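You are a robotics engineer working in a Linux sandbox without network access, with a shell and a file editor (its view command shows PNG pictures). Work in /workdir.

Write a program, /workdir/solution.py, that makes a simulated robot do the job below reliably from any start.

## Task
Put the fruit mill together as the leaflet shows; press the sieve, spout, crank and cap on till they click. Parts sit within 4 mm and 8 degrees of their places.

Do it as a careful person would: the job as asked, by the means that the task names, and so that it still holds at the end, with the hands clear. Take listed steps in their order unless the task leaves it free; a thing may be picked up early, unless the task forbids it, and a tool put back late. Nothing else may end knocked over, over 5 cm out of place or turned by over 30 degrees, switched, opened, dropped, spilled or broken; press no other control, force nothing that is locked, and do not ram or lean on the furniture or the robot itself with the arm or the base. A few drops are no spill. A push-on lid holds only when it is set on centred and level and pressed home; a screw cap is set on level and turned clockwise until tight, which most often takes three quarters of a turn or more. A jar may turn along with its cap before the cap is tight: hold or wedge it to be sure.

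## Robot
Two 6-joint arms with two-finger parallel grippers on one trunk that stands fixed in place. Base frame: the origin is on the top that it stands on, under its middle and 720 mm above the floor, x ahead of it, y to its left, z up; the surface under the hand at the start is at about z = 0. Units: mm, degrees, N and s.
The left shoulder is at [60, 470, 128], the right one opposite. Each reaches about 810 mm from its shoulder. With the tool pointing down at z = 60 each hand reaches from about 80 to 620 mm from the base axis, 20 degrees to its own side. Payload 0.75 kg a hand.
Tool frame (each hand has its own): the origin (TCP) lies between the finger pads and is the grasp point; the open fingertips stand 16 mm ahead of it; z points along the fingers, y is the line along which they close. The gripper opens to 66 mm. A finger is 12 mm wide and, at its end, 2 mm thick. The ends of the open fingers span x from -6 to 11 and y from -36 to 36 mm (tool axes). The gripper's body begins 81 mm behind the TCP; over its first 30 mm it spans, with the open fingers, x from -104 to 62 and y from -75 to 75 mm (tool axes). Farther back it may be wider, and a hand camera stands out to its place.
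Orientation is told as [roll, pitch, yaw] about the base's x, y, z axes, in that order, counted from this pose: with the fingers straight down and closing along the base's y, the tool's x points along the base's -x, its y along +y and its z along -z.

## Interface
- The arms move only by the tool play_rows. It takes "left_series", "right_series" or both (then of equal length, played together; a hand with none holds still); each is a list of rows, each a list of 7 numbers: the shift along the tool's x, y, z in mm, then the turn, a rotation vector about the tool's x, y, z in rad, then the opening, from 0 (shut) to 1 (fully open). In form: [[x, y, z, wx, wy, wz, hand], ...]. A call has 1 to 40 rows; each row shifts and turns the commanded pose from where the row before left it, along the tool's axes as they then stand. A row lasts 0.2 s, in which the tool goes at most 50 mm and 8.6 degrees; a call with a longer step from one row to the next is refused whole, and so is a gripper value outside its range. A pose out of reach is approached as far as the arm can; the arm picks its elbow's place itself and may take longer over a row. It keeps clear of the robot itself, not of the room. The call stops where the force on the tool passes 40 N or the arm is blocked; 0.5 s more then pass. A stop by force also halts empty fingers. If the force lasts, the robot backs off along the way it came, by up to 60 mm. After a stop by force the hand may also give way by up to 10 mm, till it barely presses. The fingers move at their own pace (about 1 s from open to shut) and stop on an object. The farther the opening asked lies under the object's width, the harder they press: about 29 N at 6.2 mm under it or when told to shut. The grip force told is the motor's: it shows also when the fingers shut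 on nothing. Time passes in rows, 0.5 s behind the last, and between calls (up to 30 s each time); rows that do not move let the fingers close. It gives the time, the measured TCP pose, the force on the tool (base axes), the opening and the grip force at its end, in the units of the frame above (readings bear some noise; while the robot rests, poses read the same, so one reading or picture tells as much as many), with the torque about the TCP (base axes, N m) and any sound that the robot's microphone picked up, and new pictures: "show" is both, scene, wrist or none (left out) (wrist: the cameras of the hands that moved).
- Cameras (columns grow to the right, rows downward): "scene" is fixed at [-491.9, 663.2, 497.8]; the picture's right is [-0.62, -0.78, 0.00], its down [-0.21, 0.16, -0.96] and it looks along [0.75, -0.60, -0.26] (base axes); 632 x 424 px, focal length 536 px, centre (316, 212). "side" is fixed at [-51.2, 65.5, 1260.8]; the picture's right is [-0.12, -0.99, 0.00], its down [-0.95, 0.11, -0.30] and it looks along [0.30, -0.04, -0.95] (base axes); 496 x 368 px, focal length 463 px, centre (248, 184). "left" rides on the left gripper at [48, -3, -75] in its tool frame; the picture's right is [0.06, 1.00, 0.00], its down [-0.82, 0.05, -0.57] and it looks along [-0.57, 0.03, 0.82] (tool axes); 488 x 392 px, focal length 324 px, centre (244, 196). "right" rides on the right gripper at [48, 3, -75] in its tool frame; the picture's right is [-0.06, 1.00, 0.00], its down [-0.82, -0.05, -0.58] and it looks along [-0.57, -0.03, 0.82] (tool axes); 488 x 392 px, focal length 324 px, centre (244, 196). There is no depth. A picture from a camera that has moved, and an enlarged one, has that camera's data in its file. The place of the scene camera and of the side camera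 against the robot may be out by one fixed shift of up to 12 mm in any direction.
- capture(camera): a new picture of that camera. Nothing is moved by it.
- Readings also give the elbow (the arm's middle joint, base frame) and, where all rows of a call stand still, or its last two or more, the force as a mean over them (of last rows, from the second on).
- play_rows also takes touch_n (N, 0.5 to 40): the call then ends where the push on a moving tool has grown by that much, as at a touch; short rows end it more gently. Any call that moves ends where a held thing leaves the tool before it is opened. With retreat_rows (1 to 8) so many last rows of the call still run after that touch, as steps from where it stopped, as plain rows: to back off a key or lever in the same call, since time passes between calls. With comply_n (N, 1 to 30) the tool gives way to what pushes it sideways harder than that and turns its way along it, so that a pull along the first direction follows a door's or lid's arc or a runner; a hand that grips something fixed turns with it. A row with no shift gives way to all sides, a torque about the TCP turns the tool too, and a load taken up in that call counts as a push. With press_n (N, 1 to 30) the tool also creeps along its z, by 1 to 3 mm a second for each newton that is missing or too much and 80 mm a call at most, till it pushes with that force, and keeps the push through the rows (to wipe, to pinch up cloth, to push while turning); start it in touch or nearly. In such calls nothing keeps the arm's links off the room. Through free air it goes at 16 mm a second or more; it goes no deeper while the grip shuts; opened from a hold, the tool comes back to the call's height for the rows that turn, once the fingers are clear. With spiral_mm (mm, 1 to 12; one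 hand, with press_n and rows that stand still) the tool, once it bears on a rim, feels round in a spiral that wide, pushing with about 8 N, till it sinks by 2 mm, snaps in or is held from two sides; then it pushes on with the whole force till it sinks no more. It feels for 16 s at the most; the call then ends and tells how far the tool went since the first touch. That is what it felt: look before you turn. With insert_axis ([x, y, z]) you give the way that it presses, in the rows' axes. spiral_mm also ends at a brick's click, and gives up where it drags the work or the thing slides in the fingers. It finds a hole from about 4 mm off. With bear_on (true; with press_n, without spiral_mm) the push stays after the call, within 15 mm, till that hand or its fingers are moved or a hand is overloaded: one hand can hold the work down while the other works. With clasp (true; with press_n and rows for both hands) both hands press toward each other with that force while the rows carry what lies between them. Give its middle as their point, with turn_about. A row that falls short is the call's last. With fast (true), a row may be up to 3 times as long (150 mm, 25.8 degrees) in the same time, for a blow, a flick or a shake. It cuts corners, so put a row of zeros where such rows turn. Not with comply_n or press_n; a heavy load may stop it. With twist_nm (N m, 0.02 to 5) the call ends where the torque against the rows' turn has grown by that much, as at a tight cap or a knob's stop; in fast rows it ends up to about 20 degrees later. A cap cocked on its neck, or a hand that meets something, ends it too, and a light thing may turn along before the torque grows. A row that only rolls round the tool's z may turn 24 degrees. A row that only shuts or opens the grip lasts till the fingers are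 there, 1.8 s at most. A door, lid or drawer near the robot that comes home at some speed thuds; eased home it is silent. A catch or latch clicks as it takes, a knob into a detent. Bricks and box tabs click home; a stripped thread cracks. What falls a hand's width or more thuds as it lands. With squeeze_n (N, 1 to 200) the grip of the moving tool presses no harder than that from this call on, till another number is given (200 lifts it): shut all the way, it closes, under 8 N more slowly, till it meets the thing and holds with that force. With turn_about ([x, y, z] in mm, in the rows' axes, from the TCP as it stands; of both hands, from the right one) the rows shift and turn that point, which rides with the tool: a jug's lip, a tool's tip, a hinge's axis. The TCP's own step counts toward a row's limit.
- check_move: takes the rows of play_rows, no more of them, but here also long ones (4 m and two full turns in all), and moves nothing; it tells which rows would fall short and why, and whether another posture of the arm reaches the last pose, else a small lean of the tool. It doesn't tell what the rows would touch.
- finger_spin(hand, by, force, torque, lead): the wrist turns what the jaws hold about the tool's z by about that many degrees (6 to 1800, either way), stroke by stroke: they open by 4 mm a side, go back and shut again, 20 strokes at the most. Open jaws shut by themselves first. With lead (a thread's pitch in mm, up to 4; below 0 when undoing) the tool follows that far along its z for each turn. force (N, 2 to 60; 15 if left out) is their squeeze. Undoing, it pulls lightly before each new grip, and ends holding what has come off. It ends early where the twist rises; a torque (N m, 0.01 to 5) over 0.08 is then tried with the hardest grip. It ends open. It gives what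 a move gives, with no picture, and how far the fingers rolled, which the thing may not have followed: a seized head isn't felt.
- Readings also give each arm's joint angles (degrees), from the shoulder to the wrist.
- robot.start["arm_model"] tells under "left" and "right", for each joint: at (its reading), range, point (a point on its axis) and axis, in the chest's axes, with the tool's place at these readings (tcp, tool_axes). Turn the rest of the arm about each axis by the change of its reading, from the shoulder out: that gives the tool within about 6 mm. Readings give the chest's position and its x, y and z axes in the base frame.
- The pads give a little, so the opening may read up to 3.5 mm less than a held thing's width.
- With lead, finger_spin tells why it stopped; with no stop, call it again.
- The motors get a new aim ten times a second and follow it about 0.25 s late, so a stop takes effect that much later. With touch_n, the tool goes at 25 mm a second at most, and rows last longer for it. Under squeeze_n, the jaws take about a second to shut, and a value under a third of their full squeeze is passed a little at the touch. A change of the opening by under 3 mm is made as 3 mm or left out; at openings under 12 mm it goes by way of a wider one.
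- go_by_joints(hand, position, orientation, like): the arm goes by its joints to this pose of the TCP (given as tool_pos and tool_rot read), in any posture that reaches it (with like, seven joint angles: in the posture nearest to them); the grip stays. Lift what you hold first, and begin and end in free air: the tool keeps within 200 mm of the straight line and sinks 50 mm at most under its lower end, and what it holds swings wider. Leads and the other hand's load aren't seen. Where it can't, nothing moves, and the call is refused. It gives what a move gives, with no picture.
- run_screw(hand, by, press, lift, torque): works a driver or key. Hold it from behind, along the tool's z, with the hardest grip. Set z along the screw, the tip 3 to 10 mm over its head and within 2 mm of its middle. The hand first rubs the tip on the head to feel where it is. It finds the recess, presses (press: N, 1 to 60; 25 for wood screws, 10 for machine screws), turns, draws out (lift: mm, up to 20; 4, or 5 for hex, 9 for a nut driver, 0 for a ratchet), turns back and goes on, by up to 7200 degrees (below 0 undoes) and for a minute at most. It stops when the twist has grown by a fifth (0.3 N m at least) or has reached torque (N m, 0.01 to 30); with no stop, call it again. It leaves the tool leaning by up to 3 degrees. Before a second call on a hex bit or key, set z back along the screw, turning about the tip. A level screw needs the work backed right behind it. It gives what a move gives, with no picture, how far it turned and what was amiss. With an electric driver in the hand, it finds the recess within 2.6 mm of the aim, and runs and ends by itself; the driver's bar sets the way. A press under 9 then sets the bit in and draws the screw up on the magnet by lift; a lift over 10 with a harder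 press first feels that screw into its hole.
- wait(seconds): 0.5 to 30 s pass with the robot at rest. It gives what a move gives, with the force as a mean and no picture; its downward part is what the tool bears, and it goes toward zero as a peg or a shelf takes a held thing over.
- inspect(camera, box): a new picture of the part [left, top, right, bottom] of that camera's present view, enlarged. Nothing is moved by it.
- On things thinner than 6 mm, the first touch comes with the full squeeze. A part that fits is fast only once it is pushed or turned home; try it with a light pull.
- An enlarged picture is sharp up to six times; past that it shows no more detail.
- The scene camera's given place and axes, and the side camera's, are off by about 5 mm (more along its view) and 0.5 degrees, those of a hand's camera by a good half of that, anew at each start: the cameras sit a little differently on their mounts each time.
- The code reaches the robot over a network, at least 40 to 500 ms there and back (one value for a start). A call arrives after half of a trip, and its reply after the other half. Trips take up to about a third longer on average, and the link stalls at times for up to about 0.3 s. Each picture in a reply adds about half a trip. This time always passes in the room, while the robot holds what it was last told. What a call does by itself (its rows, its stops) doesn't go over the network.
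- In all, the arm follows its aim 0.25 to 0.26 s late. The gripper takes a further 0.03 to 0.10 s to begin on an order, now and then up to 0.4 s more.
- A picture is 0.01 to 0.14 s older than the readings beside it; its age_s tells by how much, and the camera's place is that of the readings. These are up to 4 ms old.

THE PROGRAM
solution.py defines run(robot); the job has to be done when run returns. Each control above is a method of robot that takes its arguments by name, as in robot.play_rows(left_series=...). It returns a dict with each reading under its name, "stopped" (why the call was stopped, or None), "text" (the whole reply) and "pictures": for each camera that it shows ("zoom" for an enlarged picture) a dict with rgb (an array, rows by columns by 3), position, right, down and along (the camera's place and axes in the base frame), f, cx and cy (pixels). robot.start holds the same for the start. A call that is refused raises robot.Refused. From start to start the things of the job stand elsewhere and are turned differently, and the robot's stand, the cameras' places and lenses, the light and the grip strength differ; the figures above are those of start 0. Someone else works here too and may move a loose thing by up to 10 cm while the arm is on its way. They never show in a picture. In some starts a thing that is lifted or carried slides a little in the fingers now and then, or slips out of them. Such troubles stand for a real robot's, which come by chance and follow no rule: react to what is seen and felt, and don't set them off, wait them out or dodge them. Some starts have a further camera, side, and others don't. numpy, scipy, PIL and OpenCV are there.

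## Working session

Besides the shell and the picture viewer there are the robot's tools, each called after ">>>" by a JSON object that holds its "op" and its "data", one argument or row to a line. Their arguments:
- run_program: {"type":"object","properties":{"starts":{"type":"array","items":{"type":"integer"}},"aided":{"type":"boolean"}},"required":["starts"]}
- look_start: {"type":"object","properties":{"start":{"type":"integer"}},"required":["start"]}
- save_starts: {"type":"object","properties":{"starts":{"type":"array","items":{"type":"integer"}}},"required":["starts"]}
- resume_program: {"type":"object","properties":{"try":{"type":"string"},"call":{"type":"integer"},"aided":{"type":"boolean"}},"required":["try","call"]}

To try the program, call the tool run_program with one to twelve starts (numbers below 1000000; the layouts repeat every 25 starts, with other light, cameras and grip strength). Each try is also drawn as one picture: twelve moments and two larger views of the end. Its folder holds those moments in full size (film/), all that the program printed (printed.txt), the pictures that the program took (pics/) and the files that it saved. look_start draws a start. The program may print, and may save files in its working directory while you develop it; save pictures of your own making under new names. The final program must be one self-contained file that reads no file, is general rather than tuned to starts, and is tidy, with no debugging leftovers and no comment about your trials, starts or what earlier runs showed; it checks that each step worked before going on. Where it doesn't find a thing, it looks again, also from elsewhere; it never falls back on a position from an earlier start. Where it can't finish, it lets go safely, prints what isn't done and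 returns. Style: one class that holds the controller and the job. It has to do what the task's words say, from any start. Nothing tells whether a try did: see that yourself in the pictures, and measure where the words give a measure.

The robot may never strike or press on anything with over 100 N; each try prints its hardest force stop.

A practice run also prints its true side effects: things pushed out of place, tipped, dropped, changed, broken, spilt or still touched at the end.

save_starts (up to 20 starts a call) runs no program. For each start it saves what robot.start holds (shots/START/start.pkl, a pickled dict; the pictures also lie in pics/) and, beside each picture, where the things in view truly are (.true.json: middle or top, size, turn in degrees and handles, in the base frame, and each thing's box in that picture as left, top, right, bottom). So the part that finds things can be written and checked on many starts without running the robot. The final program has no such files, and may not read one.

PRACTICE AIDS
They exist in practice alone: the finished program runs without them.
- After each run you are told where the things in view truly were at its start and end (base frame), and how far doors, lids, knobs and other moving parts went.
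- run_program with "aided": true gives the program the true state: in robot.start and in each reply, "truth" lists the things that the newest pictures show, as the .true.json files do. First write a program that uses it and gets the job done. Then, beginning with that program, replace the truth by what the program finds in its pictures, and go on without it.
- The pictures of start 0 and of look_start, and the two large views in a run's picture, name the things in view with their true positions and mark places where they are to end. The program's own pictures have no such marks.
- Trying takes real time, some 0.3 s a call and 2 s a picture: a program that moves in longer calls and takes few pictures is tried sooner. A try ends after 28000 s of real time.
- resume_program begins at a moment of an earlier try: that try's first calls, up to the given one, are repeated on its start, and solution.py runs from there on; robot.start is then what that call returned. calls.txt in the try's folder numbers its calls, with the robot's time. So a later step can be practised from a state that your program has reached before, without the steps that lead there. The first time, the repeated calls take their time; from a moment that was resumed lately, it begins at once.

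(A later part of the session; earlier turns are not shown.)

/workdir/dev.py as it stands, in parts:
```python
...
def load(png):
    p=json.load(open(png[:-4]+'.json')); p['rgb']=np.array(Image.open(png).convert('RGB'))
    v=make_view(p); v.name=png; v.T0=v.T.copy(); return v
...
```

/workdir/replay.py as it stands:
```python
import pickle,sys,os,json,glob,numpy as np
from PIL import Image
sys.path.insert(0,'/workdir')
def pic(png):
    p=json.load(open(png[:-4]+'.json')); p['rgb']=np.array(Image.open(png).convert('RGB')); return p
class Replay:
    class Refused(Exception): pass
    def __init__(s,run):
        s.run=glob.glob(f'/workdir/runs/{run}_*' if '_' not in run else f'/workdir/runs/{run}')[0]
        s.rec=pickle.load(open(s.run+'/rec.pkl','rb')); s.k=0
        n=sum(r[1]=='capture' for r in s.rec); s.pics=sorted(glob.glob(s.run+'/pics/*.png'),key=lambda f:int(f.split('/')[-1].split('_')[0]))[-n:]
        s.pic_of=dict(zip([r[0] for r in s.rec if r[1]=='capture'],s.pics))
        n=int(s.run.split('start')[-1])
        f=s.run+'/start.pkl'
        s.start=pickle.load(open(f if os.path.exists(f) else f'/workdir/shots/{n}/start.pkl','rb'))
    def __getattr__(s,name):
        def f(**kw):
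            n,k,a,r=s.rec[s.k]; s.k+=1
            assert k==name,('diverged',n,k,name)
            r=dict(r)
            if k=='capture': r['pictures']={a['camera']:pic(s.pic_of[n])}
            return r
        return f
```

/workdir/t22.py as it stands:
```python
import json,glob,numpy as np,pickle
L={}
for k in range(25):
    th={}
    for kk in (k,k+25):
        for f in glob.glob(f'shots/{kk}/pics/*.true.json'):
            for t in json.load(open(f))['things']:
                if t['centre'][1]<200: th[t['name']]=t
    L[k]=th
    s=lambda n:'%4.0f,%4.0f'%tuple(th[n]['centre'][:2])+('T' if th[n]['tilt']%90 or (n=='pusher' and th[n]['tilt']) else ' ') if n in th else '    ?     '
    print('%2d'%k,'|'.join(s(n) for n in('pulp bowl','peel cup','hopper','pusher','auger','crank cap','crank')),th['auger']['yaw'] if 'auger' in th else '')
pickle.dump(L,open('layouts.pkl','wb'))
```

```bash
cd /workdir && cat src/b_vision.py src/b_vision2.py
```

```text
# ---------------------------------------------------------------- pictures, and fitting solids to their edges
OPPONENT = np.array([[0.34, 0.4, 0.26], [0.8, -0.8, 0], [0.4, 0.4, -0.8]], np.float32)


def make_view(picture):
    axes = np.c_[picture['right'], picture['down'], picture['along']].astype(float)
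    u, _, vt = np.linalg.svd(axes)
    rgb = np.asarray(picture['rgb'])[..., :3]
    smooth = cv2.GaussianBlur(rgb.astype(np.float32), (0, 0), 0.7)
    mixed = cv2.transform(np.sqrt(smooth + 6) * 20, OPPONENT)
    gx, gy = (cv2.Scharr(mixed, cv2.CV_32F, *d, scale=1 / 32) for d in ((1, 0), (0, 1)))
    noise = float(np.percentile(np.sqrt((gx * gx + gy * gy).sum(2))[::3, ::3], 30))
    return Bag(rgb=rgb, smooth=smooth, T=pose(picture['position'], u @ vt), f=float(picture['f']),
               centre=vec(picture['cx'], picture['cy']) - 0.5, size=vec(rgb.shape[1], rgb.shape[0]),
               gx=gx, gy=gy, floor=max(1.5, 2.0 * noise), mask=None, maps={}, hand=[], tone=None)


def project(view, points, T=None):
    c = apply(inverse(view.T if T is None else T), points)
    return view.centre + view.f * c[..., :2] / np.maximum(c[..., 2:], 1e-3), c[..., 2]


def rays(view, pixels):
    xy = (np.asarray(pixels, float) - view.centre) / view.f
    return unit(np.concatenate([xy, np.ones(xy.shape[:-1] + (1,))], -1)) @ view.T[:3, :3].T


def at_height(view, pixels, z):
    d = rays(view, pixels)
    return view.T[:3, 3] + d * ((z - view.T[2, 3]) / np.minimum(d[..., 2:], -1e-6))


def in_picture(view, uv, depth, margin=3):
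    """Which points lie in the picture and, if they are well past the fingertips, beside the fingers."""
    ok = (depth > 20) & (uv >= margin).all(-1) & (uv <= view.size - 1 - margin).all(-1)
    if view.mask is not None:
        at = np.where(ok[..., None], uv, 0).round().astype(int)
        ok &= ~view.mask[at[..., 1], at[..., 0]] | (depth < 115)
    return ok


def all_edges(bodies, eye):
    found = []
    for k, (solids, T) in enumerate(bodies):
        local = apply(inverse(T), eye)
        P, D, W, N = (np.concatenate(x) for x in zip(*(outline(s, local) for s in solids)))
        found.append((apply(T, P), D @ T[:3, :3].T, W, N @ T[:3, :3].T, np.full(len(W), k)))
    return [np.concatenate(x) for x in zip(*found)]


def visible_edges(view, bodies, others=(), margin=3):
    """The edges of the bodies that the view should show."""
    eye = view.T[:3, 3]
    P, D, W, N, owner = all_edges(bodies, eye)
    uv, depth = project(view, P)
    sight = unit(eye - P)
    keep = np.flatnonzero((W > 0) & in_picture(view, uv, depth, margin) & (abs(dots(sight, D)) < 0.97))
    lifted = P[keep] + 0.12 * N[keep] + 0.6 * sight[keep]
    keep = keep[~concealed(list(bodies) + view.hand + list(others), lifted, eye)]
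    return Bag(P=P[keep], D=D[keep], W=W[keep], N=N[keep], owner=owner[keep], index=keep)


def in_plane(view, P, D):
    """Pixels of edge points, their unit normals in the picture and the pixels moved per mm of shift."""
    R = view.T[:3, :3]
    c, d = (P - view.T[:3, 3]) @ R, D @ R
    z = np.maximum(c[:, 2:], 1.0)
    xy = c[:, :2] / z
    run = unit(d[:, :2] - xy * d[:, 2:])
    n = np.c_[run[:, 1], -run[:, 0]]
    return view.centre + view.f * xy, n, np.c_[n, -dots(n, xy)] @ R.T * (view.f / z)


def sample(image, points):
    points = points.astype(np.float32)
    return cv2.remap(image, points[..., 0], points[..., 1], cv2.INTER_LINEAR, borderMode=cv2.BORDER_REPLICATE)


def edge_marks(view, uv, n, reach, count=4):
    """Along each normal, the offsets and merits (0 to 1) of the best edges that run the same way."""
    steps = np.arange(-np.ceil(reach) - 1, np.ceil(reach) + 1.01, 0.5)
    line = uv[:, None] + steps[:, None] * n[:, None]
    run = np.c_[-n[:, 1], n[:, 0]][:, None]
    gx, gy = (sum(sample(g, line + k * run) for k in (-1.5, 0, 1.5)) / 3 for g in (view.gx, view.gy))
    nx, ny = n[:, :1, None].astype(np.float32), n[:, 1:, None].astype(np.float32)
    across, along = gx * nx + gy * ny, gy * nx - gx * ny
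    across, along = dots(across, across), dots(along, along)
    g = np.sqrt(across)
    a, b, c = g[:, :-2], g[:, 1:-1], g[:, 2:]
    merit = (across / (across + 8 * along + view.floor ** 2) * g / (g + 1.5 * view.floor))[:, 1:-1]
    merit = merit * ((b > a) & (b >= c))
    offset = steps[1:-1] + 0.25 * (a - c) / np.minimum(a - 2 * b + c, -1e-6) * (merit > 0)
    best = np.argsort(-merit, axis=1)[:, :count]
    return np.take_along_axis(offset, best, 1), np.take_along_axis(merit, best, 1)


def weigh(miss, merit, spread):
    """Each edge point's best mark and the trust in it."""
    score = merit / (1 + (miss / spread) ** 2) ** 2
    pick = score.argmax(1)[:, None]
    return np.take_along_axis(miss, pick, 1)[:, 0], np.take_along_axis(score, pick, 1)[:, 0]


def stiffness(shift, turn, R=None):
    """The information matrix of a pose known to so many mm and degrees along or about the axes R."""
    R = np.eye(3) if R is None else R
    B = np.kron(np.eye(2), R)
    sigma = np.r_[np.broadcast_to(shift, 3), np.radians(np.broadcast_to(turn, 3))]
    return B @ np.diag(sigma ** -2.0) @ B.T


def settle(views, edges, prior, pivot, start=None, reaches=(6, 3, 2)):
    """The motion of the edges (one set per view) that lays them best on the pictures' edges."""
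    M = np.eye(4) if start is None else start
    data = np.zeros((6, 6))
    for reach in reaches:
        lines = []
        for view, e in zip(views, edges):
            if len(e.P):
                uv, n, _ = in_plane(view, apply(M, e.P), e.D @ M[:3, :3].T)
                lines.append((view, e, uv, n) + edge_marks(view, uv, n, reach))
        for spread in (0.7 * reach, 0.5 * reach, 0.4 * reach):
            data, pull = np.zeros((6, 6)), np.zeros(6)
            centre = apply(M, pivot)
            for view, e, uv, n, offset, merit in lines:
                P = apply(M, e.P)
                now, _, gain = in_plane(view, P, e.D @ M[:3, :3].T)
                miss, trust = weigh(offset - dots(now - uv, n)[:, None], merit, spread)
                J = np.c_[gain, cross(P - centre, gain)]
                Jw = J.T * (trust * e.W / (0.6 + spread) ** 2)
                data += Jw @ J
                pull += Jw @ miss
            step = np.linalg.solve(data + prior, pull - prior @ nudge_between(np.eye(4), M, pivot))
            M = nudge(step, centre) @ M
    return M, data


def backing(view, e, M=None, spread=1.0):
    """How well the picture bears out each edge point, from 0 to 1."""
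    if not len(e.P):
        return np.zeros(0)
    M = np.eye(4) if M is None else M
    uv, n, _ = in_plane(view, apply(M, e.P), e.D @ M[:3, :3].T)
    return weigh(*edge_marks(view, uv, n, 2 * spread), spread)[1] * in_picture(view, uv, np.full(len(uv), 99), 1)


def edge_maps(view, blur):
    """For 12 directions, how near each pixel is to an edge that faces that way."""
    if blur not in view.maps:
        gx, gy = (cv2.GaussianBlur(g, (0, 0), 0.6) for g in (view.gx, view.gy))
        xx, yy, xy = dots(gx, gx), dots(gy, gy), dots(gx, gy)
        disc = cv2.getStructuringElement(cv2.MORPH_ELLIPSE, (2 * blur + 1,) * 2)
        maps = []
        for a in np.arange(12) * np.pi / 12:
            c, s = np.float32(np.cos(a)), np.float32(np.sin(a))
            across = np.maximum(c * c * xx + 2 * c * s * xy + s * s * yy, 0)
            merit = across / (across + 8 * np.maximum(xx + yy - across, 0) + np.float32(4 * view.floor ** 2))
            merit = cv2.GaussianBlur(cv2.dilate(cv2.GaussianBlur(merit, (0, 0), 0.8), disc), (0, 0), 0.3 + 0.5 * blur)
            maps.append(merit - 0.7 * cv2.blur(merit, (15 + 8 * blur,) * 2))
        maps = np.array(maps)
        if view.mask is not None:
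            maps[:, view.mask] = 0
        maps[:, [0, -1]] = maps[:, :, [0, -1]] = 0
        view.maps[blur] = maps
    return view.maps[blur]


def map_score(view, uv, n, weights, blur):
    """The sum of the edge maps under sets of points (the last but one axis of uv counts the points)."""
    facing = np.round(np.arctan2(n[..., 1], n[..., 0]) * 12 / np.pi).astype(int) % 12
    at = np.clip(uv + 0.5, 0, view.size - 1).astype(int)
    return edge_maps(view, blur)[facing, at[..., 1], at[..., 0]] @ weights


def thin(e, count):
    keep = np.unique(np.linspace(0, len(e.P) - 1, min(count, len(e.P))).astype(int))
    return Bag(**{k: v[keep] for k, v in vars(e).items()})


def peaks(scores, places, apart, count):
    """The indices of the best scores that lie apart from each other."""
    scores, found = np.array(scores, float), []
    while len(found) < count and np.isfinite(scores.max()):
        found.append(int(scores.argmax()))
        scores[np.linalg.norm(places - places[found[-1]], axis=1) < apart] = -np.inf
    return found


def slide_over(view, e, reach, rolls=(0,), scales=(1,), count=4):
    """Motions of the edges, as the camera sees them, that bring them near the picture's edges."""
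    e = thin(e, 260)
    uv, n, _ = in_plane(view, e.P, e.D)
    middle, eye = e.P.mean(0), view.T[:3, 3]
    centre = project(view, middle)[0]
    pace = 2 if reach < 30 else 3
    grid = np.mgrid[-reach:reach + 1:pace, -reach:reach + 1:pace].reshape(2, -1).T.astype(float)
    grid = grid[np.linalg.norm(grid, axis=1) <= reach + 1]
    cases = [(roll, scale) for roll in rolls for scale in scales]
    scores = []
    for roll, scale in cases:
        R = about(EZ, roll)[:2, :2]
        scores.append(map_score(view, (centre + scale * (uv - centre) @ R.T) + grid[:, None], n @ R.T, e.W, pace - 1))
    scores = np.array(scores)
    motions = []
    for k in peaks(scores.max(0), grid, 2.6 * pace, count):
        roll, scale = cases[scores[:, k].argmax()]
        sight = unit(middle - eye)
        closer = nudge(np.r_[(middle - eye) * (1 / scale - 1), sight * np.radians(roll)], middle)
        R = swing(sight, rays(view, centre + grid[k]))
        motions.append((pose(eye - R @ eye, R), closer))
    return motions


def match(views, thing, T, prior, others=(), reach=0, rolls=(0,), scales=(1,), pivot=None):
    """Lays a thing, thought to be at T, on its edges. Reach: how many pixels off it may be."""
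    pivot = apply(T, thing.middle) if pivot is None else pivot
    edges = [visible_edges(v, [(thing.solids, T)], others) for v in views]
    found = Bag(T=T, score=0.0, points=0, H=np.zeros((6, 6)), pivot=pivot)
    if sum(len(e.P) for e in edges) < 25:
        return found
    M = np.eye(4)
    if reach:
        few = [thin(e, 300) for e in edges]
        best = int(np.argmax([len(e.P) * v.f / norm(pivot - v.T[:3, 3]) for v, e in zip(views, edges)]))
        starts = [M] + [A @ B for A, B in slide_over(views[best], edges[best], reach, rolls, scales)]
        ends = [settle(views, few, prior, pivot, start, (7, 4, 3))[0] for start in starts]
        M = max(ends, key=lambda M: sum(backing(v, e, M, 1.5) @ e.W for v, e in zip(views, few)))
    for reaches in ((5, 3), (3, 2)):
        edges = [thin(visible_edges(v, [(thing.solids, M @ T)], others), 700) for v in views]
        back = inverse(M)
        edges = [Bag(P=apply(back, e.P), D=e.D @ back[:3, :3].T, W=e.W) for e in edges]
        M, found.H = settle(views, edges, prior, pivot, M, reaches)
    found.T, found.pivot, found.points = M @ T, apply(M, pivot), sum(len(e.P) for e in edges)
    found.score = sum(backing(v, e, M) @ e.W for v, e in zip(views, edges)) / (sum(e.W.sum() for e in edges) + 8)
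    return found


# Against the table's colour: the mean and spread of log(r / g) and log(b / g), and the range of log(g).
TINTS = dict(blue=(-0.3, 0.14, 0.25, 0.12, -9, 9), yellow=(0.16, 0.1, -1.1, 0.33, -9, 9), red=(0.95, 0.3, -0.06, 0.14, -9, 9),
             wood=(0.24, 0.08, -0.38, 0.1, -9, 9), white=(0, 0.06, -0.04, 0.07, 0.04, 9), steel=(0, 0.08, 0, 0.1, -9, 9),
             brass=(0.27, 0.12, -0.85, 0.25, -9, 9), rust=(0.75, 0.22, -0.25, 0.15, -9, 9),
             brown=(0.45, 0.13, -0.25, 0.12, -9, 9), black=(0, 0.15, 0, 0.18, -9, -0.55))
OPPOSITES = dict(bare='wood', dull='white')


def table_tone(views, places):
    """The logarithm of the table's colour, from the commonest grey at these places."""
    found = []
    for view in views:
        uv, depth = project(view, places)
        found.append(np.log(sample(view.smooth, uv[None])[0][in_picture(view, uv, depth)] + 8))
    found = np.vstack(found)
    hue = found[:, ::2] - found[:, 1:2]
    centre = vec(0.03, -0.1)
    for width in (0.25, 0.15, 0.1, 0.07, 0.07):
        weight = np.exp(-dots(hue - centre, hue - centre) / width ** 2) * (found[:, 1] > np.log(60))
        centre = weight @ hue / (weight.sum() + 1e-9)
    return np.r_[centre[0], 0, centre[1]] + np.median(found[weight >= 0.5 * weight.max(), 1])


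def tint_map(view, name):
    """How much each pixel looks like the tint, from 0 to 1."""
    if name in OPPOSITES:
        return 1 - tint_map(view, OPPOSITES[name])
    if name not in view.maps:
        r, g, b = np.moveaxis(np.log(view.smooth + 8) - view.tone.astype(np.float32), -1, 0)
        a0, sa, b0, sb, low, high = TINTS[name]
        like = np.exp(-(((r - g - a0) / sa) ** 2 + ((b - g - b0) / sb) ** 2) ** 2 / 12)
        like *= np.clip(0.5 + np.minimum(g - low, high - g) / 0.2, 0, 1)
        view.maps[name] = cv2.GaussianBlur(like.astype(np.float32), (0, 0), 1.0)
    return view.maps[name]


def shown_at(views, middles, radius, others):
    """For each view, the indices of the places that it shows."""
    shown = []
    for view in views:
        uv, depth = project(view, middles)
        margin = view.f * radius / np.maximum(depth, 50)
        near = np.flatnonzero((depth > 0) & (abs(uv - view.centre) < view.size / 2 + margin[:, None]).all(1))
        shown.append(near[~concealed(others, middles[near], view.T[:3, 3])])
    return shown


def mean_over(views, shown, places, marks, value):
    """For each place, the mean of value(view, points, pixels) over marks and views; near views count most."""
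    total, count = np.zeros(len(places)), np.zeros(len(places))
    for view, near in zip(views, shown):
        if len(near):
            points = places[near, None] + marks
            uv, depth = project(view, points)
            weight = in_picture(view, uv, depth) * np.minimum(view.f / np.maximum(depth, 50), 1.0) ** 2
            total[near] += dots(value(view, points, uv), weight)
            count[near] += weight.sum(1)
    return total / (count + 0.07 * len(marks))


def colour_score(views, thing, R, places, shown=None):
    """How well the pictures' colours fit the thing, turned by R, at each of the places (0 to 1)."""
    shown = shown or [np.arange(len(places))] * len(views)

    def likeness(name, marks):
        return mean_over(views, shown, places, marks, lambda view, _, uv: sample(tint_map(view, name), uv))

    scores = [0.05 + 0.95 * likeness(name, marks @ R.T) for name, marks in thing.colours.items()]
    score = np.prod(scores, 0) ** (1 / len(scores))
    if thing.halo:
        score *= 1 - 0.8 * likeness(next(iter(thing.colours)), R @ thing.middle + band(thing.radius + 15, [0], 12))
    return score


def edge_score(views, thing, R, places, shown):
    """How well the edges that the thing shows from above fit the pictures, at each of the places."""
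    P, D, W, _, _ = all_edges([(thing.solids, pose(R=R))], 900 * EZ)
    keep = np.flatnonzero((W > 0.5) & (abs(D[:, 2]) < 0.9))
    keep = keep[~concealed([(thing.solids, pose(R=R))], P[keep] + EZ, 900 * EZ)]
    keep = keep[np.linspace(0, len(keep) - 1, 40).astype(int)]

    def nearness(view, points, uv):
        run = project(view, points + D[keep])[0] - uv
        facing = np.round(np.arctan2(-run[..., 0], run[..., 1]) * 12 / np.pi).astype(int) % 12
        at = np.clip(uv + 0.5, 0, view.size - 1).astype(int)
        return edge_maps(view, 3)[facing, at[..., 1], at[..., 0]]

    return mean_over(views, shown, places, P[keep], nearness).clip(0)


def candidates(views, thing, turns, places, count, others=(), by_edges=True):
    """The poses, resting on the table, that fit the pictures best."""
    offsets = [-EZ * (thing.corners @ R[2]).min() - vec(1, 1, 0) * (R @ thing.middle) for R in turns]
    name, marks = next(iter(thing.colours.items()))
    spread = np.vstack([marks @ R.T + offset for R, offset in zip(turns, offsets)])
    blur = Bag(colours={name: spread[::len(spread) // 30 + 1]}, middle=spread.mean(0), radius=thing.radius, halo=thing.halo)
    rough = colour_score(views, blur, np.eye(3), places, shown_at(views, places + blur.middle, thing.radius, others))
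    places = places[np.argsort(-rough)[:700]]
    shown = shown_at(views, places + blur.middle, thing.radius, others)
    poses, scores = [], []
    for R, offset in zip(turns, offsets):
        score = colour_score(views, thing, R, places + offset, shown)
        if by_edges:
            score *= 0.03 + edge_score(views, thing, R, places + offset, shown)
        for k in peaks(score, places, 0.5 * thing.radius, count):
            poses.append(pose(places[k] + offset, R))
            scores.append(score[k])
    ends = np.array([np.r_[apply(T, thing.middle), thing.radius * T[:3, 2], thing.radius * T[:3, 0] * (not thing.round)]
                     for T in poses])
    return [poses[k] for k in peaks(scores, ends, 0.5 * thing.radius, count)]


def floor_grid(xs, ys, pace):
    return patch(np.arange(*xs, pace), np.arange(*ys, pace), 0)


def best_views(views, thing, T, count, others=()):
    """The views that show most of a thing, and largest."""
    points, worth = apply(T, thing.corners[::len(thing.corners) // 40 + 1]), []
    for view in views:
        uv, depth = project(view, points)
        shown = in_picture(view, uv, depth) & ~concealed(others, points, view.T[:3, 3])
        worth.append(shown.mean() ** 2 * view.f / max(depth.mean(), 100))
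    return [views[k] for k in np.argsort(worth)[::-1][:count] if worth[k] > 0.15 * max(worth)]
```

```bash
cd /workdir && cat src/a_geom.py; cat lg.sh sm.py t25.py; ./lg.sh 029_start4 match 70
```

```text
import time
from types import SimpleNamespace as Bag

import cv2
import numpy as np
from scipy.spatial import ConvexHull
from scipy.spatial.transform import Rotation

# ---------------------------------------------------------------- rigid motions
EX, EY, EZ = np.eye(3)


def vec(*values):
    return np.array(values, float)


def unit(v):
    v = np.asarray(v, float)
    return v / np.maximum(np.linalg.norm(v, axis=-1, keepdims=True), 1e-12)


def norm(v):
    return float(np.linalg.norm(v))


def rotation(rotvec):
    return cv2.Rodrigues(np.asarray(rotvec, float))[0]


def rotvec(R):
    return Rotation.from_matrix(R).as_rotvec()


def about(axis, degrees):
    return rotation(unit(axis) * np.radians(degrees))


def angle(a, b):
    return float(np.degrees(np.arctan2(norm(np.cross(a, b)), np.dot(a, b))))


def swing(a, b):
    """The least rotation that takes direction a to direction b."""
    axis = np.cross(a, b)
    return about(axis if norm(axis) > 1e-9 else np.cross(a, EX + 0.3 * EY), angle(a, b))


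def pose(p=(0, 0, 0), R=None):
    T = np.eye(4)
    T[:3, 3] = p
    if R is not None:
        T[:3, :3] = R
    return T


def inverse(T):
    return pose(-T[:3, :3].T @ T[:3, 3], T[:3, :3].T)


def apply(T, points):
    return np.asarray(points, float) @ T[:3, :3].T + T[:3, 3]


def nudge(step, pivot):
    """The motion that turns by step[3:] (rad) about pivot and shifts by step[:3]."""
    R = rotation(step[3:])
    return pose(pivot + step[:3] - R @ pivot, R)


def nudge_between(A, B, pivot):
    """The step for which nudge(step, pivot) @ A is B."""
    D = B @ inverse(A)
    return np.r_[apply(D, pivot) - pivot, rotvec(D[:3, :3])]


def cross(a, b):
    a, b = np.broadcast_arrays(a, b)
    return np.stack([a[..., 1] * b[..., 2] - a[..., 2] * b[..., 1], a[..., 2] * b[..., 0] - a[..., 0] * b[..., 2],
                     a[..., 0] * b[..., 1] - a[..., 1] * b[..., 0]], -1)


def dots(a, b):
    return np.einsum('...i,...i', a, b)


# ---------------------------------------------------------------- solids and the edges that they show
def lathe(profile, at=None, weight=1.0):
    """A solid of revolution round z. Profile: (r, z[, edge weight]), anticlockwise in the r-z plane."""
    at = np.eye(4) if at is None else at
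    rz = np.array([p[:2] for p in profile], float)
    closed = np.allclose(rz[0], rz[-1])
    run = unit(np.diff(rz, axis=0))
    normal = np.c_[run[:, 1], -run[:, 0]]
    rims = []
    for i in range(0 if closed else 1, len(rz) - 1):
        w = weight * (profile[i][2] if len(profile[i]) > 2 else 1.0)
        r, z = rz[i]
        if w <= 0 or r <= 0:
            continue
        count = 4 * int(4.3 + r * 0.61)
        a = (np.arange(count) + 0.37 * i) * 2 * np.pi / count
        out = np.c_[np.cos(a), np.sin(a), 0 * a]
        n1, n2 = (out * n[0] + EZ * n[1] for n in (normal[i - 1], normal[i]))
        convex = run[i - 1, 0] * run[i, 1] - run[i - 1, 1] * run[i, 0] > 0
        rims.append(np.c_[out * r + EZ * z, cross(EZ, out), n1, n2, np.tile([convex, 0, w], (count, 1))])
    walls = []
    for i in range(len(run)):
        length = norm(rz[i + 1] - rz[i])
        if normal[i, 0] > 0.3 and length > 2.4:
            count = int(length / 2.63) + 1
            for t in (np.arange(count) + 0.5) / count:
                walls.append(np.r_[rz[i] + t * (rz[i + 1] - rz[i]), normal[i], weight])
    middle = (rz[:, 1].min() + rz[:, 1].max()) / 2
    return Bag(kind='lathe', at=at, back=inverse(at), rz=rz, rims=np.vstack(rims) if rims else np.zeros((0, 15)),
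               walls=np.array(walls).reshape(-1, 5), centre=apply(at, EZ * middle),
               radius=np.hypot(rz[:, 0], rz[:, 1] - middle).max())


def hull(points, weight=1.0, fillet=0.0, spacing=4.1, at=None):
    """A convex solid; its edges may be rounded."""
    at = np.eye(4) if at is None else at
    points = np.asarray(points, float)
    h = ConvexHull(points)
    rims = {}
    for f, (simplex, others) in enumerate(zip(h.simplices, h.neighbors)):
        for k, g in enumerate(others):
            i, j = sorted(np.delete(simplex, k))
            n1, n2 = sorted((h.equations[f, :3], h.equations[g, :3]), key=lambda n: tuple(n.round(3)))
            if n1 @ n2 < 0.94 and weight > 0:
                count = int(norm(points[j] - points[i]) / spacing) + 1
                t = (np.arange(count)[:, None] + 0.5) / count
                core = points[i] + t * (points[j] - points[i]) - fillet * (n1 + n2) / (1 + n1 @ n2)
                rest = np.r_[unit(points[j] - points[i]), n1, n2, 1, fillet, weight]
                rims[i, j] = np.c_[core, np.tile(rest, (count, 1))]
    planes = np.unique(h.equations.round(6), axis=0)
    planes[:, 3] += 0.5 * fillet
    centre = (points.min(0) + points.max(0)) / 2
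    return Bag(kind='hull', at=at, back=inverse(at), planes=planes, points=points,
               rims=np.vstack([rims[k] for k in sorted(rims)]) if rims else np.zeros((0, 15)),
               centre=apply(at, centre), radius=np.linalg.norm(points - centre, axis=1).max())


def block(xs, ys, zs, **options):
    return hull([(x, y, z) for x in xs for y in ys for z in zs], **options)


def cord(points, radius, weight=1.0):
    """A round bead laid along a curve."""
    points = np.asarray(points, float)
    centre = points.mean(0)
    return Bag(kind='cord', at=np.eye(4), back=np.eye(4), points=points, run=unit(np.gradient(points, axis=0)),
               r=np.broadcast_to(radius, len(points)), weight=weight, rims=np.zeros((0, 15)), centre=centre,
               radius=np.linalg.norm(points - centre, axis=1).max() + np.max(radius))


def outline(solid, eye):
    """Points, tangents, weights (0 where turned away) and outward normals (0 on creases) of edges seen from eye."""
    eye = apply(solid.back, eye)
    e = solid.rims
    P, T, n1, n2 = e[:, :3], e[:, 3:6], e[:, 6:9], e[:, 9:12]
    sight = unit(eye - P)
    f1, f2 = dots(n1, sight) > 0, dots(n2, sight) > 0
    limb = (f1 != f2) & (e[:, 12] > 0)
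    side = unit(cross(T, sight))
    side *= np.sign(dots(side, n1 + n2))[:, None]
    P = P + e[:, 13:14] * np.where(limb[:, None], side, unit(n1 + n2))
    found = [(P, T, e[:, 14] * ((f1 & f2) | limb), side * limb[:, None])]
    if solid.kind == 'lathe' and len(solid.walls):
        r, z, nr, nz, w = solid.walls.T
        c = (r - nz * (eye[2] - z) / nr) / max(np.hypot(eye[0], eye[1]), 1e-6)
        for sign in (1, -1):
            a = np.arctan2(eye[1], eye[0]) + sign * np.arccos(np.clip(c, -1, 1))
            co, si = np.cos(a), np.sin(a)
            found.append((np.c_[r * co, r * si, z], np.c_[-nz * co, -nz * si, nr], w * (abs(c) < 0.98),
                          np.c_[nr * co, nr * si, nz]))
    if solid.kind == 'cord':
        sight = unit(eye - solid.points)
        side = unit(cross(solid.run, sight))
        for sign in (1, -1):
            found.append((solid.points + sign * side * solid.r[:, None], solid.run,
                          solid.weight * (abs(dots(sight, solid.run)) < 0.93), sign * side))
    P, T, W, N = (np.concatenate(x) for x in zip(*found))
    R = solid.at[:3, :3].T
    return apply(solid.at, P), T @ R, W, N @ R


def shades(solid, points, eye):
    """Which of the points the solid hides from eye."""
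    hidden = np.zeros(len(points), bool)
    way = eye - points
    t = np.clip(dots(solid.centre - points, way) / dots(way, way), 0, 1)
    near = np.flatnonzero(np.linalg.norm(points + t[:, None] * way - solid.centre, axis=1) < solid.radius)
    if not len(near):
        return hidden
    P = apply(solid.back, points[near])
    D = apply(solid.back, eye) - P
    with np.errstate(all='ignore'):
        if solid.kind == 'hull':
            height = P @ solid.planes[:, :3].T + solid.planes[:, 3]
            rate = D @ solid.planes[:, :3].T
            t = -height / rate
            enter = np.where(rate < 0, t, 0).max(1).clip(0)
            leave = np.where(rate > 0, t, 1).min(1).clip(None, 1)
            hidden[near] = enter < leave
        elif solid.kind == 'cord':
            D = unit(D)
            along = solid.points @ D.T - dots(P, D)
            square = dots(solid.points, solid.points)[:, None] - 2 * solid.points @ P.T + dots(P, P) - along ** 2
            hidden[near] = ((along > 0) & (square < solid.r[:, None] ** 2)).any(0)
        else:
            (r0, z0), (r1, z1) = solid.rz[:-1].T[:, :, None], solid.rz[1:].T[:, :, None]
            flat = abs(z1 - z0) < 1e-6
            slope = np.where(flat, 0, (r1 - r0) / (z1 - z0))
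            pp, pd, dd = dots(P[:, :2], P[:, :2]), dots(P[:, :2], D[:, :2]), dots(D[:, :2], D[:, :2])
            r, dr = r0 + slope * (P[:, 2] - z0), slope * D[:, 2]
            a, b = dd - dr * dr, pd - r * dr
            root = np.sqrt(b * b - a * (pp - r * r))
            t = (z0 - P[:, 2]) / D[:, 2]
            square = pp + 2 * t * pd + t * t * dd
            hit = flat & (t > 0) & (t < 1) & ((square - r0 * r0) * (square - r1 * r1) < 0)
            for t in ((-b + root) / a, (-b - root) / a):
                z = P[:, 2] + t * D[:, 2]
                hit |= ~flat & (t > 0) & (t < 1) & ((z - z0) * (z - z1) <= 0)
            hidden[near] = hit.any(0)
    return hidden


def concealed(bodies, points, eye):
    """Which of the points lie behind any of the bodies, given as (solids, pose)."""
    hidden = np.zeros(len(points), bool)
    for solids, T in bodies:
        back = inverse(T)
        P, e = apply(back, points), apply(back, eye)
        for solid in solids:
            rest = np.flatnonzero(~hidden)
            hidden[rest] = shades(solid, P[rest], e)
    return hidden
#!/bin/bash
# lg.sh RUN [grep -v pattern] [tail]
cat runs/$1_*/log.txt | sed 's/array//g; s/-0\. / 0. /g; s/  */ /g; s/\[ /[/g; s/ \]/]/g; s/ lag .*//' | grep -v "${2:-XXXX}" | cut -c1-${4:-220} | tail -${3:-70}
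import sys,glob
from PIL import Image,ImageDraw
# sm.py RUN cols width [crop l,t,r,b fractions] patterns...
run=glob.glob(f'/workdir/runs/{sys.argv[1]}_*' if '_' not in sys.argv[1] else f'/workdir/runs/{sys.argv[1]}')[0]; cols=int(sys.argv[2]); w=int(sys.argv[3]); a=sys.argv[4:]; c=(0,0,1,1)
if ',' in a[0]: c=eval(a[0]); a=a[1:]
fs=[f for p in a for f in sorted(glob.glob(run+'/'+p))]; ims=[]
for f in fs:
    i=Image.open(f).convert('RGB')
    if '/o_' in f or '/pics/' in f and ('left' in f or 'right' in f): i=i.rotate(180)
    i=i.crop((c[0]*i.width,c[1]*i.height,c[2]*i.width,c[3]*i.height)); i=i.resize((w,round(w*i.height/i.width)),Image.LANCZOS); ImageDraw.Draw(i).text((2,2),f.split('/')[-1][:-4],fill=(0,255,0)); ims.append(i)
h=max(i.height for i in ims); W=Image.new('RGB',(w*min(cols,len(ims)),h*((len(ims)+cols-1)//cols)))
for k,i in enumerate(ims): W.paste(i,(k%cols*w,k//cols*h))
W.save('/workdir/pics/m.png'); print(W.size)
from replay import *
os.chdir('/tmp'); exec(open('/workdir/solution.py').read())
j=Assembler(Spy(Replay('016'))); restore(j,'/tmp/j4.pkl')
J=judge
def dbg(arm,st):
    c=np.array([np.where(ease(arm,readings_for(arm,T))>1,clearance(arm,readings_for(arm,T),b,bo)-l,-99) for T,b,bo,l in st]); k=c.min(0).argmax()
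    q=readings_for(arm,st[c[:,k].argmin()][0][k]); B=arm_balls(arm.shoulder,q+arm.error[:6],st[c[:,k].argmin()][1]); w=gaps(B,st[c[:,k].argmin()][2]).argmin()
    print('    ',arm.side,c[:,k].round(1),B[w].round(1),w); return J(arm,st)
for part in j.parts:
    t=time.time(); b=j.berth(part); seat=b.T; p=j.plan(part,b,part.grasps); print(describe(j,part,p).replace('-0. ',' 0. '),round(time.time()-t,1))
    if part.name in sys.argv[1:]:
        judge=dbg; arm=j.arms['left' if part.sense>0 else 'right']
        for g in [g for g in sorted(part.grasps,key=lambda g:g.cost) if g.contact[2]==max(h.contact[2] for h in part.grasps)][:1]:
            best_pick(arm,part,g,j.bodies(part.name)); best_put(arm,part,g,b,j.bodies(part.name),j.bodies(part.name,'mill',*(p.name for p in j.parts if p.done)))
        judge=J
    part.T=seat; part.done=Truecat: 'runs/029_start4_*/log.txt': No such file or directory
```

```bash
cd /workdir && ./lg.sh 029 approach 70; python3 t22.py | cut -c1-230
```

```text
[274] [42.67 0.57 105.19] [1. -0.01 0.]
[274] checkpoint sieve
[274] spout: right cost 3.3 g1.2 w31.2 d6.0 pick z[0. 0.3 -0.9] x[-0.1 -0.9 -0.3] put z[0. 0.3 -0.9] x[0. -0.9 -0.3]
[275] grip 49.2 -> 49.4 0.1
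[277] match rack 0.31 202 [-0.8 1.7 0.1] [-0.1 0.1 0.]
[277] match spout 0.52 161 [-0.1 -0.3 0.5] [-0.3 0. 0.1]
[279] match rack 0.34 171 [0. 0.1 -0.4] [0. 0. 0.]
[279] match spout 0.52 160 [-0.1 -0.2 0.2] [-0.2 0. 0.]
[286] grip 0 -> 30.1 29.8
[288] match spout 0.56 152 [0.1 0.4 0.] [-0.2 0. -0.2]
[290] match spout 0.51 153 [-0.1 -0.4 0.3] [0. 0. 0.3]
[290] match mill 0.3 327 [0.3 -2.1 0.7] [0.4 0. -0.2]
[290] match sieve 0.38 282 [0. 0.7 0.] [-0.3 0. 0.2]
[292] match spout 0.49 153 [0. 0. 0.1] [0.1 0. 0.]
[292] match mill 0.31 320 [0.2 -0.8 0.7] [-0.3 0. -0.3]
[292] match sieve 0.44 276 [0.2 0.2 -0.4] [-0.1 0. 0.2]
[298] peck 0 5.4 [-0.3 -0.7] [0. -8. 3.]
[299] in at [2.1 -0.2 0.9] rot [0.5 0. 0.5] aim [-3. -1.6 -0.5] F [3. -7. -2.] gap 30.1
[301] press 6 [0.67 -0.04 1.98] [-0.05 -0.49 0.44] [10.81 -2.26 -4.]
[301] after at [1. 0.1 1.9] rot [0.8 -0.1 0.9] aim [-2.2 -4.1 2.9] F [1. -4. -3.] gap 30.1
[303] press 12 [0.47 0.08 2.29] [-0.15 -0.58 0.5] [17.63 -7.13 -8.3]
[303] after at [1.1 -0.1 2.1] rot [0.7 -0.3 1.2] aim [-2.5 -3.8 2.9] F [-1. -2. -4.] gap 30.1
[304] REPLY None heard: snap
[305] press 18 [0.07 -0.53 2.08] [-0.06 -0.31 0.31] [20.8 0.29 -15.6]
[305] after at [0. -0.4 1.8] rot [0.3 -0.1 0.3] aim [-1.8 -4. 3.1] F [-4. 0. -11.] gap 30.1
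[307] press 24 [-0.33 -0.63 1.58] [-0.05 -0.31 0.31] [31.42 -4.57 -10.5]
[307] after at [-0.4 -0.5 1.3] rot [0.4 -0.1 0.4] aim [-1.8 -4. 3.1] F [-1. 0. -2.] gap 30.1
[309] press 30 [-2.25 -0.76 2.04] [0.45 -0.22 0.05] [35.72 -4.35 -12.1]
[309] after at [-2.4 -0.4 2.] rot [0.3 0.5 0.2] aim [-1.9 -4.3 2.9] F [-1. 3. -2.] gap 30.1
[310] match spout 0.14 156 [0.2 -1. 0.6] [-1.4 0. -0.6]
[311] grip 38.2 -> 38.1 0.0
[313] match spout 0.5 161 [0.1 -1. -0.8] [0.9 -4.5 -0.1]
[313] [119.55 0.19 106.61] [1. -0.01 0.]
[313] checkpoint spout
[313] collar: left cost 10.4 g1.8 w23.4 d1.5 pick z[0. -0.5 -0.9] x[0.1 0.9 -0.5] put z[0.3 -0.5 -0.8] x[0.2 0.9 -0.5]
[314] grip 41.4 -> 41.0 0.0
[317] match rack 0.35 202 [0.7 3. 1.8] [-0.5 0.1 0.4]
[317] match collar 0.44 113 [0. 0.7 0.5] [0.4 0. 0.1]
[322] match rack 0.39 160 [0.3 0. -0.1] [-0.2 0. 0.]
[322] match collar 0.46 113 [0.1 0.5 0.5] [0.2 0. 0.1]
[330] grip 0 -> 22.1 30.1
[332] match collar 0.41 94 [0.1 0.6 -0.1] [-0.5 0. 0.2]
[334] match collar 0.45 92 [0.1 -0.5 -0.4] [0.2 0. 0.1]
[334] match mill 0.42 504 [1.5 2.1 0.8] [-0.1 0. 0.2]
[334] match auger 0.32 65 [-0.1 0.2 -0.5] [0. 0. 0.]
[337] match collar 0.44 93 [-0.1 0.1 0.1] [-0.4 0. -0.1]
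[337] match mill 0.4 512 [1.7 1.7 0.6] [0.1 0. 0.1]
[337] match auger 0.35 29 [-0.2 0. -0.1] [0.1 0. -0.1]
[341] peck 0 6.5 [-0.1 0.4] [3. -6. -12.]
[342] in at [-1.2 -0.5 -0.4] rot [-0.2 0. 0.] aim [1.9 -2.1 5.1] F [-17. -7. -3.] gap 22.1
[344] press 6 [-0.58 -0.53 1.91] [0.06 0.19 0.36] [-16.09 -1.97 -5.9]
[344] after at [-0.7 -1.2 0.] rot [-0.4 0.1 0.7] aim [1.9 -1.8 13.3] F [0. 1. -1.] gap 22.1
[345] REPLY stopped in row 8 (left hand): the force on the tool passed its limit at 40 N (the readings are from after the stop); the commanded pose is now the measured one stops so far: 1, the hardest at 40 N | stopped i
[345] Traceback (most recent call last):
 File "solution.py", line 1647, in run
 try: main(job)
 ~~~~^^^^^
 File "solution.py", line 1693, in main
 p,S=fetch(job,part); clickon(job,p,job.engage(p,S))
 ~~~~~~~^^^^^^^^^^^^^^^^^^^^^^^
 File "solution.py", line 1678, in clickon
 c=job.clicks; T=job.press(arm,S,way,F); log('press',F,(T[:3,3]-S[:3,3])@job.mill.T[:3,:3],np.degrees(rotvec(T[:3,:3]@S[:3,:3].T)),Spy.rec[-2][3][arm.side+'_ft_force']@job.mill.T[:3,:3]); where(job,arm,S,'after')
 ~~~~~~~~~^^^^^^^^^^^^^
 File "solution.py", line 1308, in press
 self.command(arm, loaded + loaded[-1:])
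 ~~~~~~~~~~~~^^^^^^^^^^^^^^^^^^^^^^^^^^^
 File "solution.py", line 1291, in command
 raise Trouble(f'the {arm.side} arm was stopped: {self.reply["stopped"]}')
<run_path>.Trouble: the left arm was stopped: stopped in row 8 (left hand): the force on the tool passed its limit at 40 N (the readings are from after the stop); the commanded pose is now the measured one

 0  463,-277 | 222,-488 | 584,-547 | 186,-245 | 173, -11 | 402,  49 | 386, -38  -88.0
 1  266,-413 | 225,-215 | 431,-201 | 176,-283 | 168,  90 | 405, 105 | 372,  23  -99.0
 2  239,-186 | 260,-396 | 524,-532 | 181,-358 | 145,  -4 | 371,  69 | 359, -19  -85.0
 3  134,-261 | 249,-198 | 414,-481 | 457,-374 | 217,  22 | 451,  58 | 426, -27  -94.0
 4  256,-447 | 472,-373 | 206,-304 | 490,-277 | 228,  12 | 465,  23 | 431, -58  -100.0
 5  233,-454 | 217,-299 | 440,-417 | 117,-349 | 211, -65 | 432,  22 | 426, -66  -81.0
 6  406,-321 |  59,-235 | 167,-273 | 218,-395 | 168,  68 | 399, 120 | 380,  34  -90.0
 7  220,-389 |   7,-245 | 387,-207 | 192,-218 | 102,  62 | 332, 119 | 314,  32  -89.0
 8  161,-105 | 365,-363 | 403,-251T| 186,-303 | 116,  66 | 349, 107 | 325,  21  -93.0
 9  234,-467 | 230,-308 | 475,-291T| 451,-434 | 209,  21 | 440,  72 | 421, -14  -90.0
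10  206,-398 | 196,-149 | 395,-381T| 430,-236 | 226,  42 | 460,  80 | 435,  -5  -94.0
11  404,-349 | 404,-210 | 211,-405 | 169,-240 | 167,  87 | 402, 110 | 373,  27  -97.0
12  393,-213 | 186,-151 | 450,-463T|  15,-269 |  93,  63 | 327,  99 | 302,  15  -94.0
13  127,-192 | 210,-341 | 396,-346 | 438,-116 | 177,  84 | 414,  97 | 381,  15  -100.0
14  414,-315 | 213,-438 | 219,-347T| 543,-403 | 136,  -5 | 339, 117 | 348,  29  -72.0
15  113,-228 | 168,-103 | 305,-310 | 487,-203T| 236, 101 | 471, 131 | 444,  47  -95.0
16  226,-429 | 201,-155 | 404,-344 | 124,-306 | 143,  42 | 378,  69 | 350, -15  -96.0
17  130,-162 | 429,-174 | 139,-325 | 430,-365 | 131,  75 | 365, 112 | 341,  27  -94.0
18  152,-276 | 270,-323 | 230,-578 | 346,-449 | 180, -59 | 414, -22 | 389,-107  -94.0
19  228,-455 | 212,-168 | 451,-407T| 341,-265 | 202,  12 | 438,  31 | 407, -52  -98.0
20  159,-222 | 397,-213 | 493,-452 | 136,-322 | 175,  96 | 411,  85 | 370,   7  -105.0
21  222,-405 | 219,-216 | 576,-560T| 453,-381 | 199,  31 | 431,  75 | 409, -11  -92.0
22  222,-335 | 218,-223 | 413,-517 | 470,-374 | 199, -57 | 431,  -9 | 410, -95  -91.0
23  394,-444 | 157,-269 | 569,-552 | 231,-368 | 136, -71 | 365, -11 | 349, -98  -88.0
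24  404,-281 |  75,-322 | 316,-436 | 187,-171 | 171,  27 | 395, 103 | 385,  15  -84.0
```

View /workdir/pics/m.png

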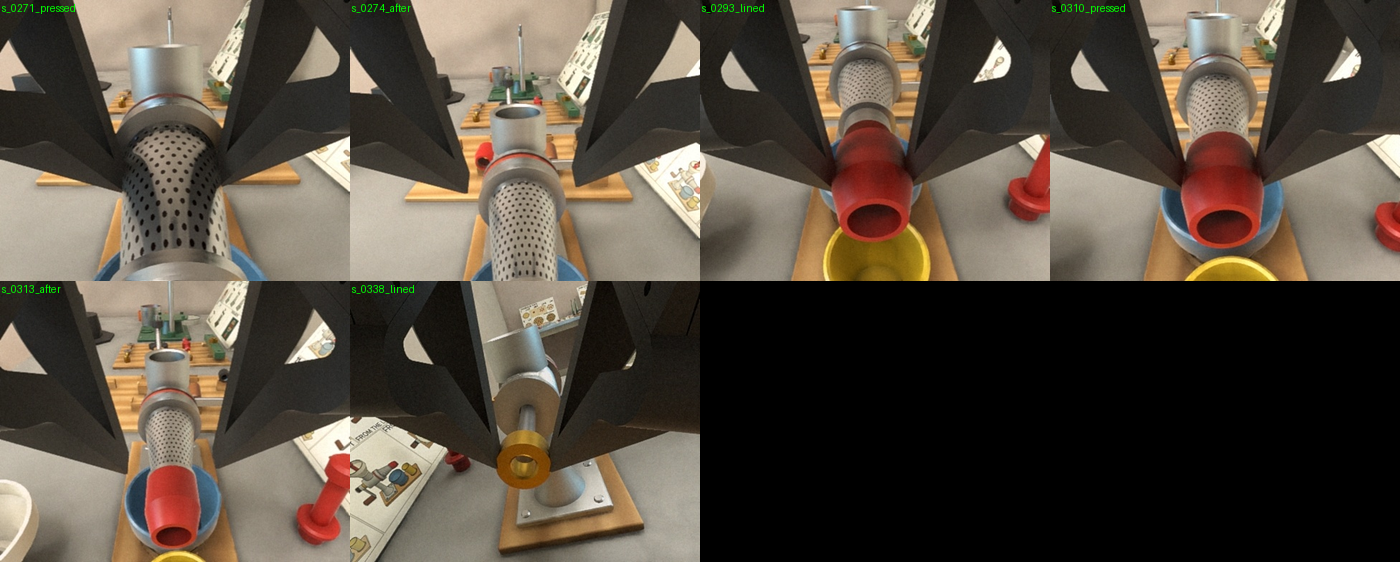

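```bash
cd /workdir && cat > t27.py <<'E'
import pickle,numpy as np
np.set_printoptions(precision=1,suppress=True,linewidth=200)
rec=pickle.load(open('runs/029_start4/rec.pkl','rb'))
for n,k,kw,r in rec:
    if n>=338 and k=='play_rows':
        print(n,np.array(r['left_tool_pos']),np.array(r['left_tool_rot']),np.array(r['left_ft_force']),np.array(r['left_torque']),np.array(r['left_joint angles']))
print(rec[-1][3]['text'])
E
python3 t27.py; cat replay.py; ls runs/029_start4; tail -5 runs/029_start4/calls.txt | cut -c1-1500
```

```text
339 [351.5 -94.7 113.6] [ 22.3 -25.9 -99.2] [-6.2 12.  -2.1] [-0.2 -0.1 -0. ] [ 64.1  37.6   0.   62.   -6.2  47.3 -27. ]
340 [350.7 -95.6 112.7] [ 22.2 -25.4 -99.1] [-6.1 12.4 -2.5] [-0.2 -0.1 -0.1] [ 64.3  37.9   0.   61.3  -6.6  48.  -26.7]
341 [ 351.4 -105.4  113.2] [ 22.1 -25.5 -98.9] [-6.  12.5 -3.1] [-0.2 -0.1 -0.1] [ 64.7  40.2   0.   57.1  -6.6  50.  -26.5]
342 [ 351.  -136.2  112.8] [ 22.1 -25.7 -98.5] [-6.9 17.4 -2.9] [-0.3 -0.1 -0.1] [ 66.1  48.5   0.   42.1  -7.1  56.8 -25.2]
343 [ 351.  -136.8  115.1] [ 22.1 -25.7 -98.1] [-1.9 16.1 -5.9] [0.2 0.1 0. ] [ 66.2  48.8   0.   41.   -7.4  57.6 -24.6]
344 [ 350.3 -136.7  113.3] [ 21.9 -25.7 -97.7] [ 1.3 -0.1 -1.2] [-0.1  0.1 -0. ] [ 66.3  48.8   0.   41.4  -7.4  57.3 -24.2]
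345 [ 350.6 -138.5  115.9] [ 21.8 -25.9 -97.9] [ 2.  -4.2  0.1] [ 0.  -0.1  0. ] [ 66.2  49.2   0.   40.1  -7.   58.  -24.7]
time: 634.0
left_tool_pos: [350.6, -138.5, 115.9]
left_tool_rot: [21.8, -25.9, -97.9]
left_ft_force: [2.0, -4.2, 0.1]
left_torque: [0.0, -0.06, 0.04]
left_finger_gap: 22.2
left_gripper_force: 29.9
left_joint angles: [66.2, 49.2, 0.0, 40.1, -7.0, 58.0, -24.7]
left_elbow: [167.0, 226.1, 279.1]
right_tool_pos: [297.0, -469.2, 335.0]
right_tool_rot: [0.3, -1.7, 0.4]
right_ft_force: [1.7, -0.5, 2.7]
right_torque: [0.03, 0.14, -0.02]
right_finger_gap: 38.1
right_gripper_force: 0.0
right_joint angles: [0.0, -20.6, 0.0, 90.1, 0.3, 108.8, -0.4]
right_elbow: [10.0, -469.9, 430.1]
left joints allow a turn about the tool's z of: [150.0, -200.0]
chest position: [-0.1, 0.0, 128.0]
chest axes: [[1.0, -0.0001, 0.0], [0.0001, 1.0, 0.0], [0.0, 0.0, 1.0]]
stops so far: 1, the hardest at 40 N
stopped in row 8 (left hand): the force on the tool passed its limit at 40 N (the readings are from after the stop); the commanded pose is now the measured one
import pickle,sys,os,json,glob,numpy as np
from PIL import Image
sys.path.insert(0,'/workdir')
def pic(png):
    p=json.load(open(png[:-4]+'.json')); p['rgb']=np.array(Image.open(png).convert('RGB')); return p
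class Replay:
    class Refused(Exception): pass
    def __init__(s,run):
        s.run=glob.glob(f'/workdir/runs/{run}_*' if '_' not in run else f'/workdir/runs/{run}')[0]
        s.rec=pickle.load(open(s.run+'/rec.pkl','rb')); s.k=0
        n=sum(r[1]=='capture' for r in s.rec); s.pics=sorted(glob.glob(s.run+'/pics/*.png'),key=lambda f:int(f.split('/')[-1].split('_')[0]))[-n:]
        s.pic_of=dict(zip([r[0] for r in s.rec if r[1]=='capture'],s.pics))
        n=int(s.run.split('start')[-1])
        f=s.run+'/start.pkl'
        s.start=pickle.load(open(f if os.path.exists(f) else f'/workdir/shots/{n}/start.pkl','rb'))
    def __getattr__(s,name):
        def f(**kw):
            n,k,a,r=s.rec[s.k]; s.k+=1
            assert k==name,('diverged',n,k,name)
            r=dict(r)
            if k=='capture': r['pictures']={a['camera']:pic(s.pic_of[n])}
            return r
        return f
calls.txt
ck_sieve.pkl
ck_spout.pkl
film
film.png
log.txt
o_0271_sieve.jpg
o_0274_sieve.jpg
o_0277_rack.jpg
o_0277_spout.jpg
o_0279_rack.jpg
o_0279_spout.jpg
o_0288_spout.jpg
o_0290_mill.jpg
o_0290_sieve.jpg
o_0290_spout.jpg
o_0292_mill.jpg
o_0292_sieve.jpg
o_0292_spout.jpg
o_0310_spout.jpg
o_0313_spout.jpg
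o_0317_collar.jpg
o_0317_rack.jpg
o_0322_collar.jpg
o_0322_rack.jpg
o_0332_collar.jpg
o_0334_auger.jpg
o_0334_collar.jpg
o_0334_mill.jpg
o_0337_auger.jpg
o_0337_collar.jpg
o_0337_mill.jpg
pics
printed.txt
rec.pkl
s_0271_pressed.jpg
s_0274_after.jpg
s_0293_lined.jpg
s_0310_pressed.jpg
s_0313_after.jpg
s_0338_lined.jpg
solution.py
start.pkl
341 624.0 s play_rows
342 628.1 s play_rows
343 630.3 s play_rows
344 631.5 s play_rows
345 634.0 s play_rows
```

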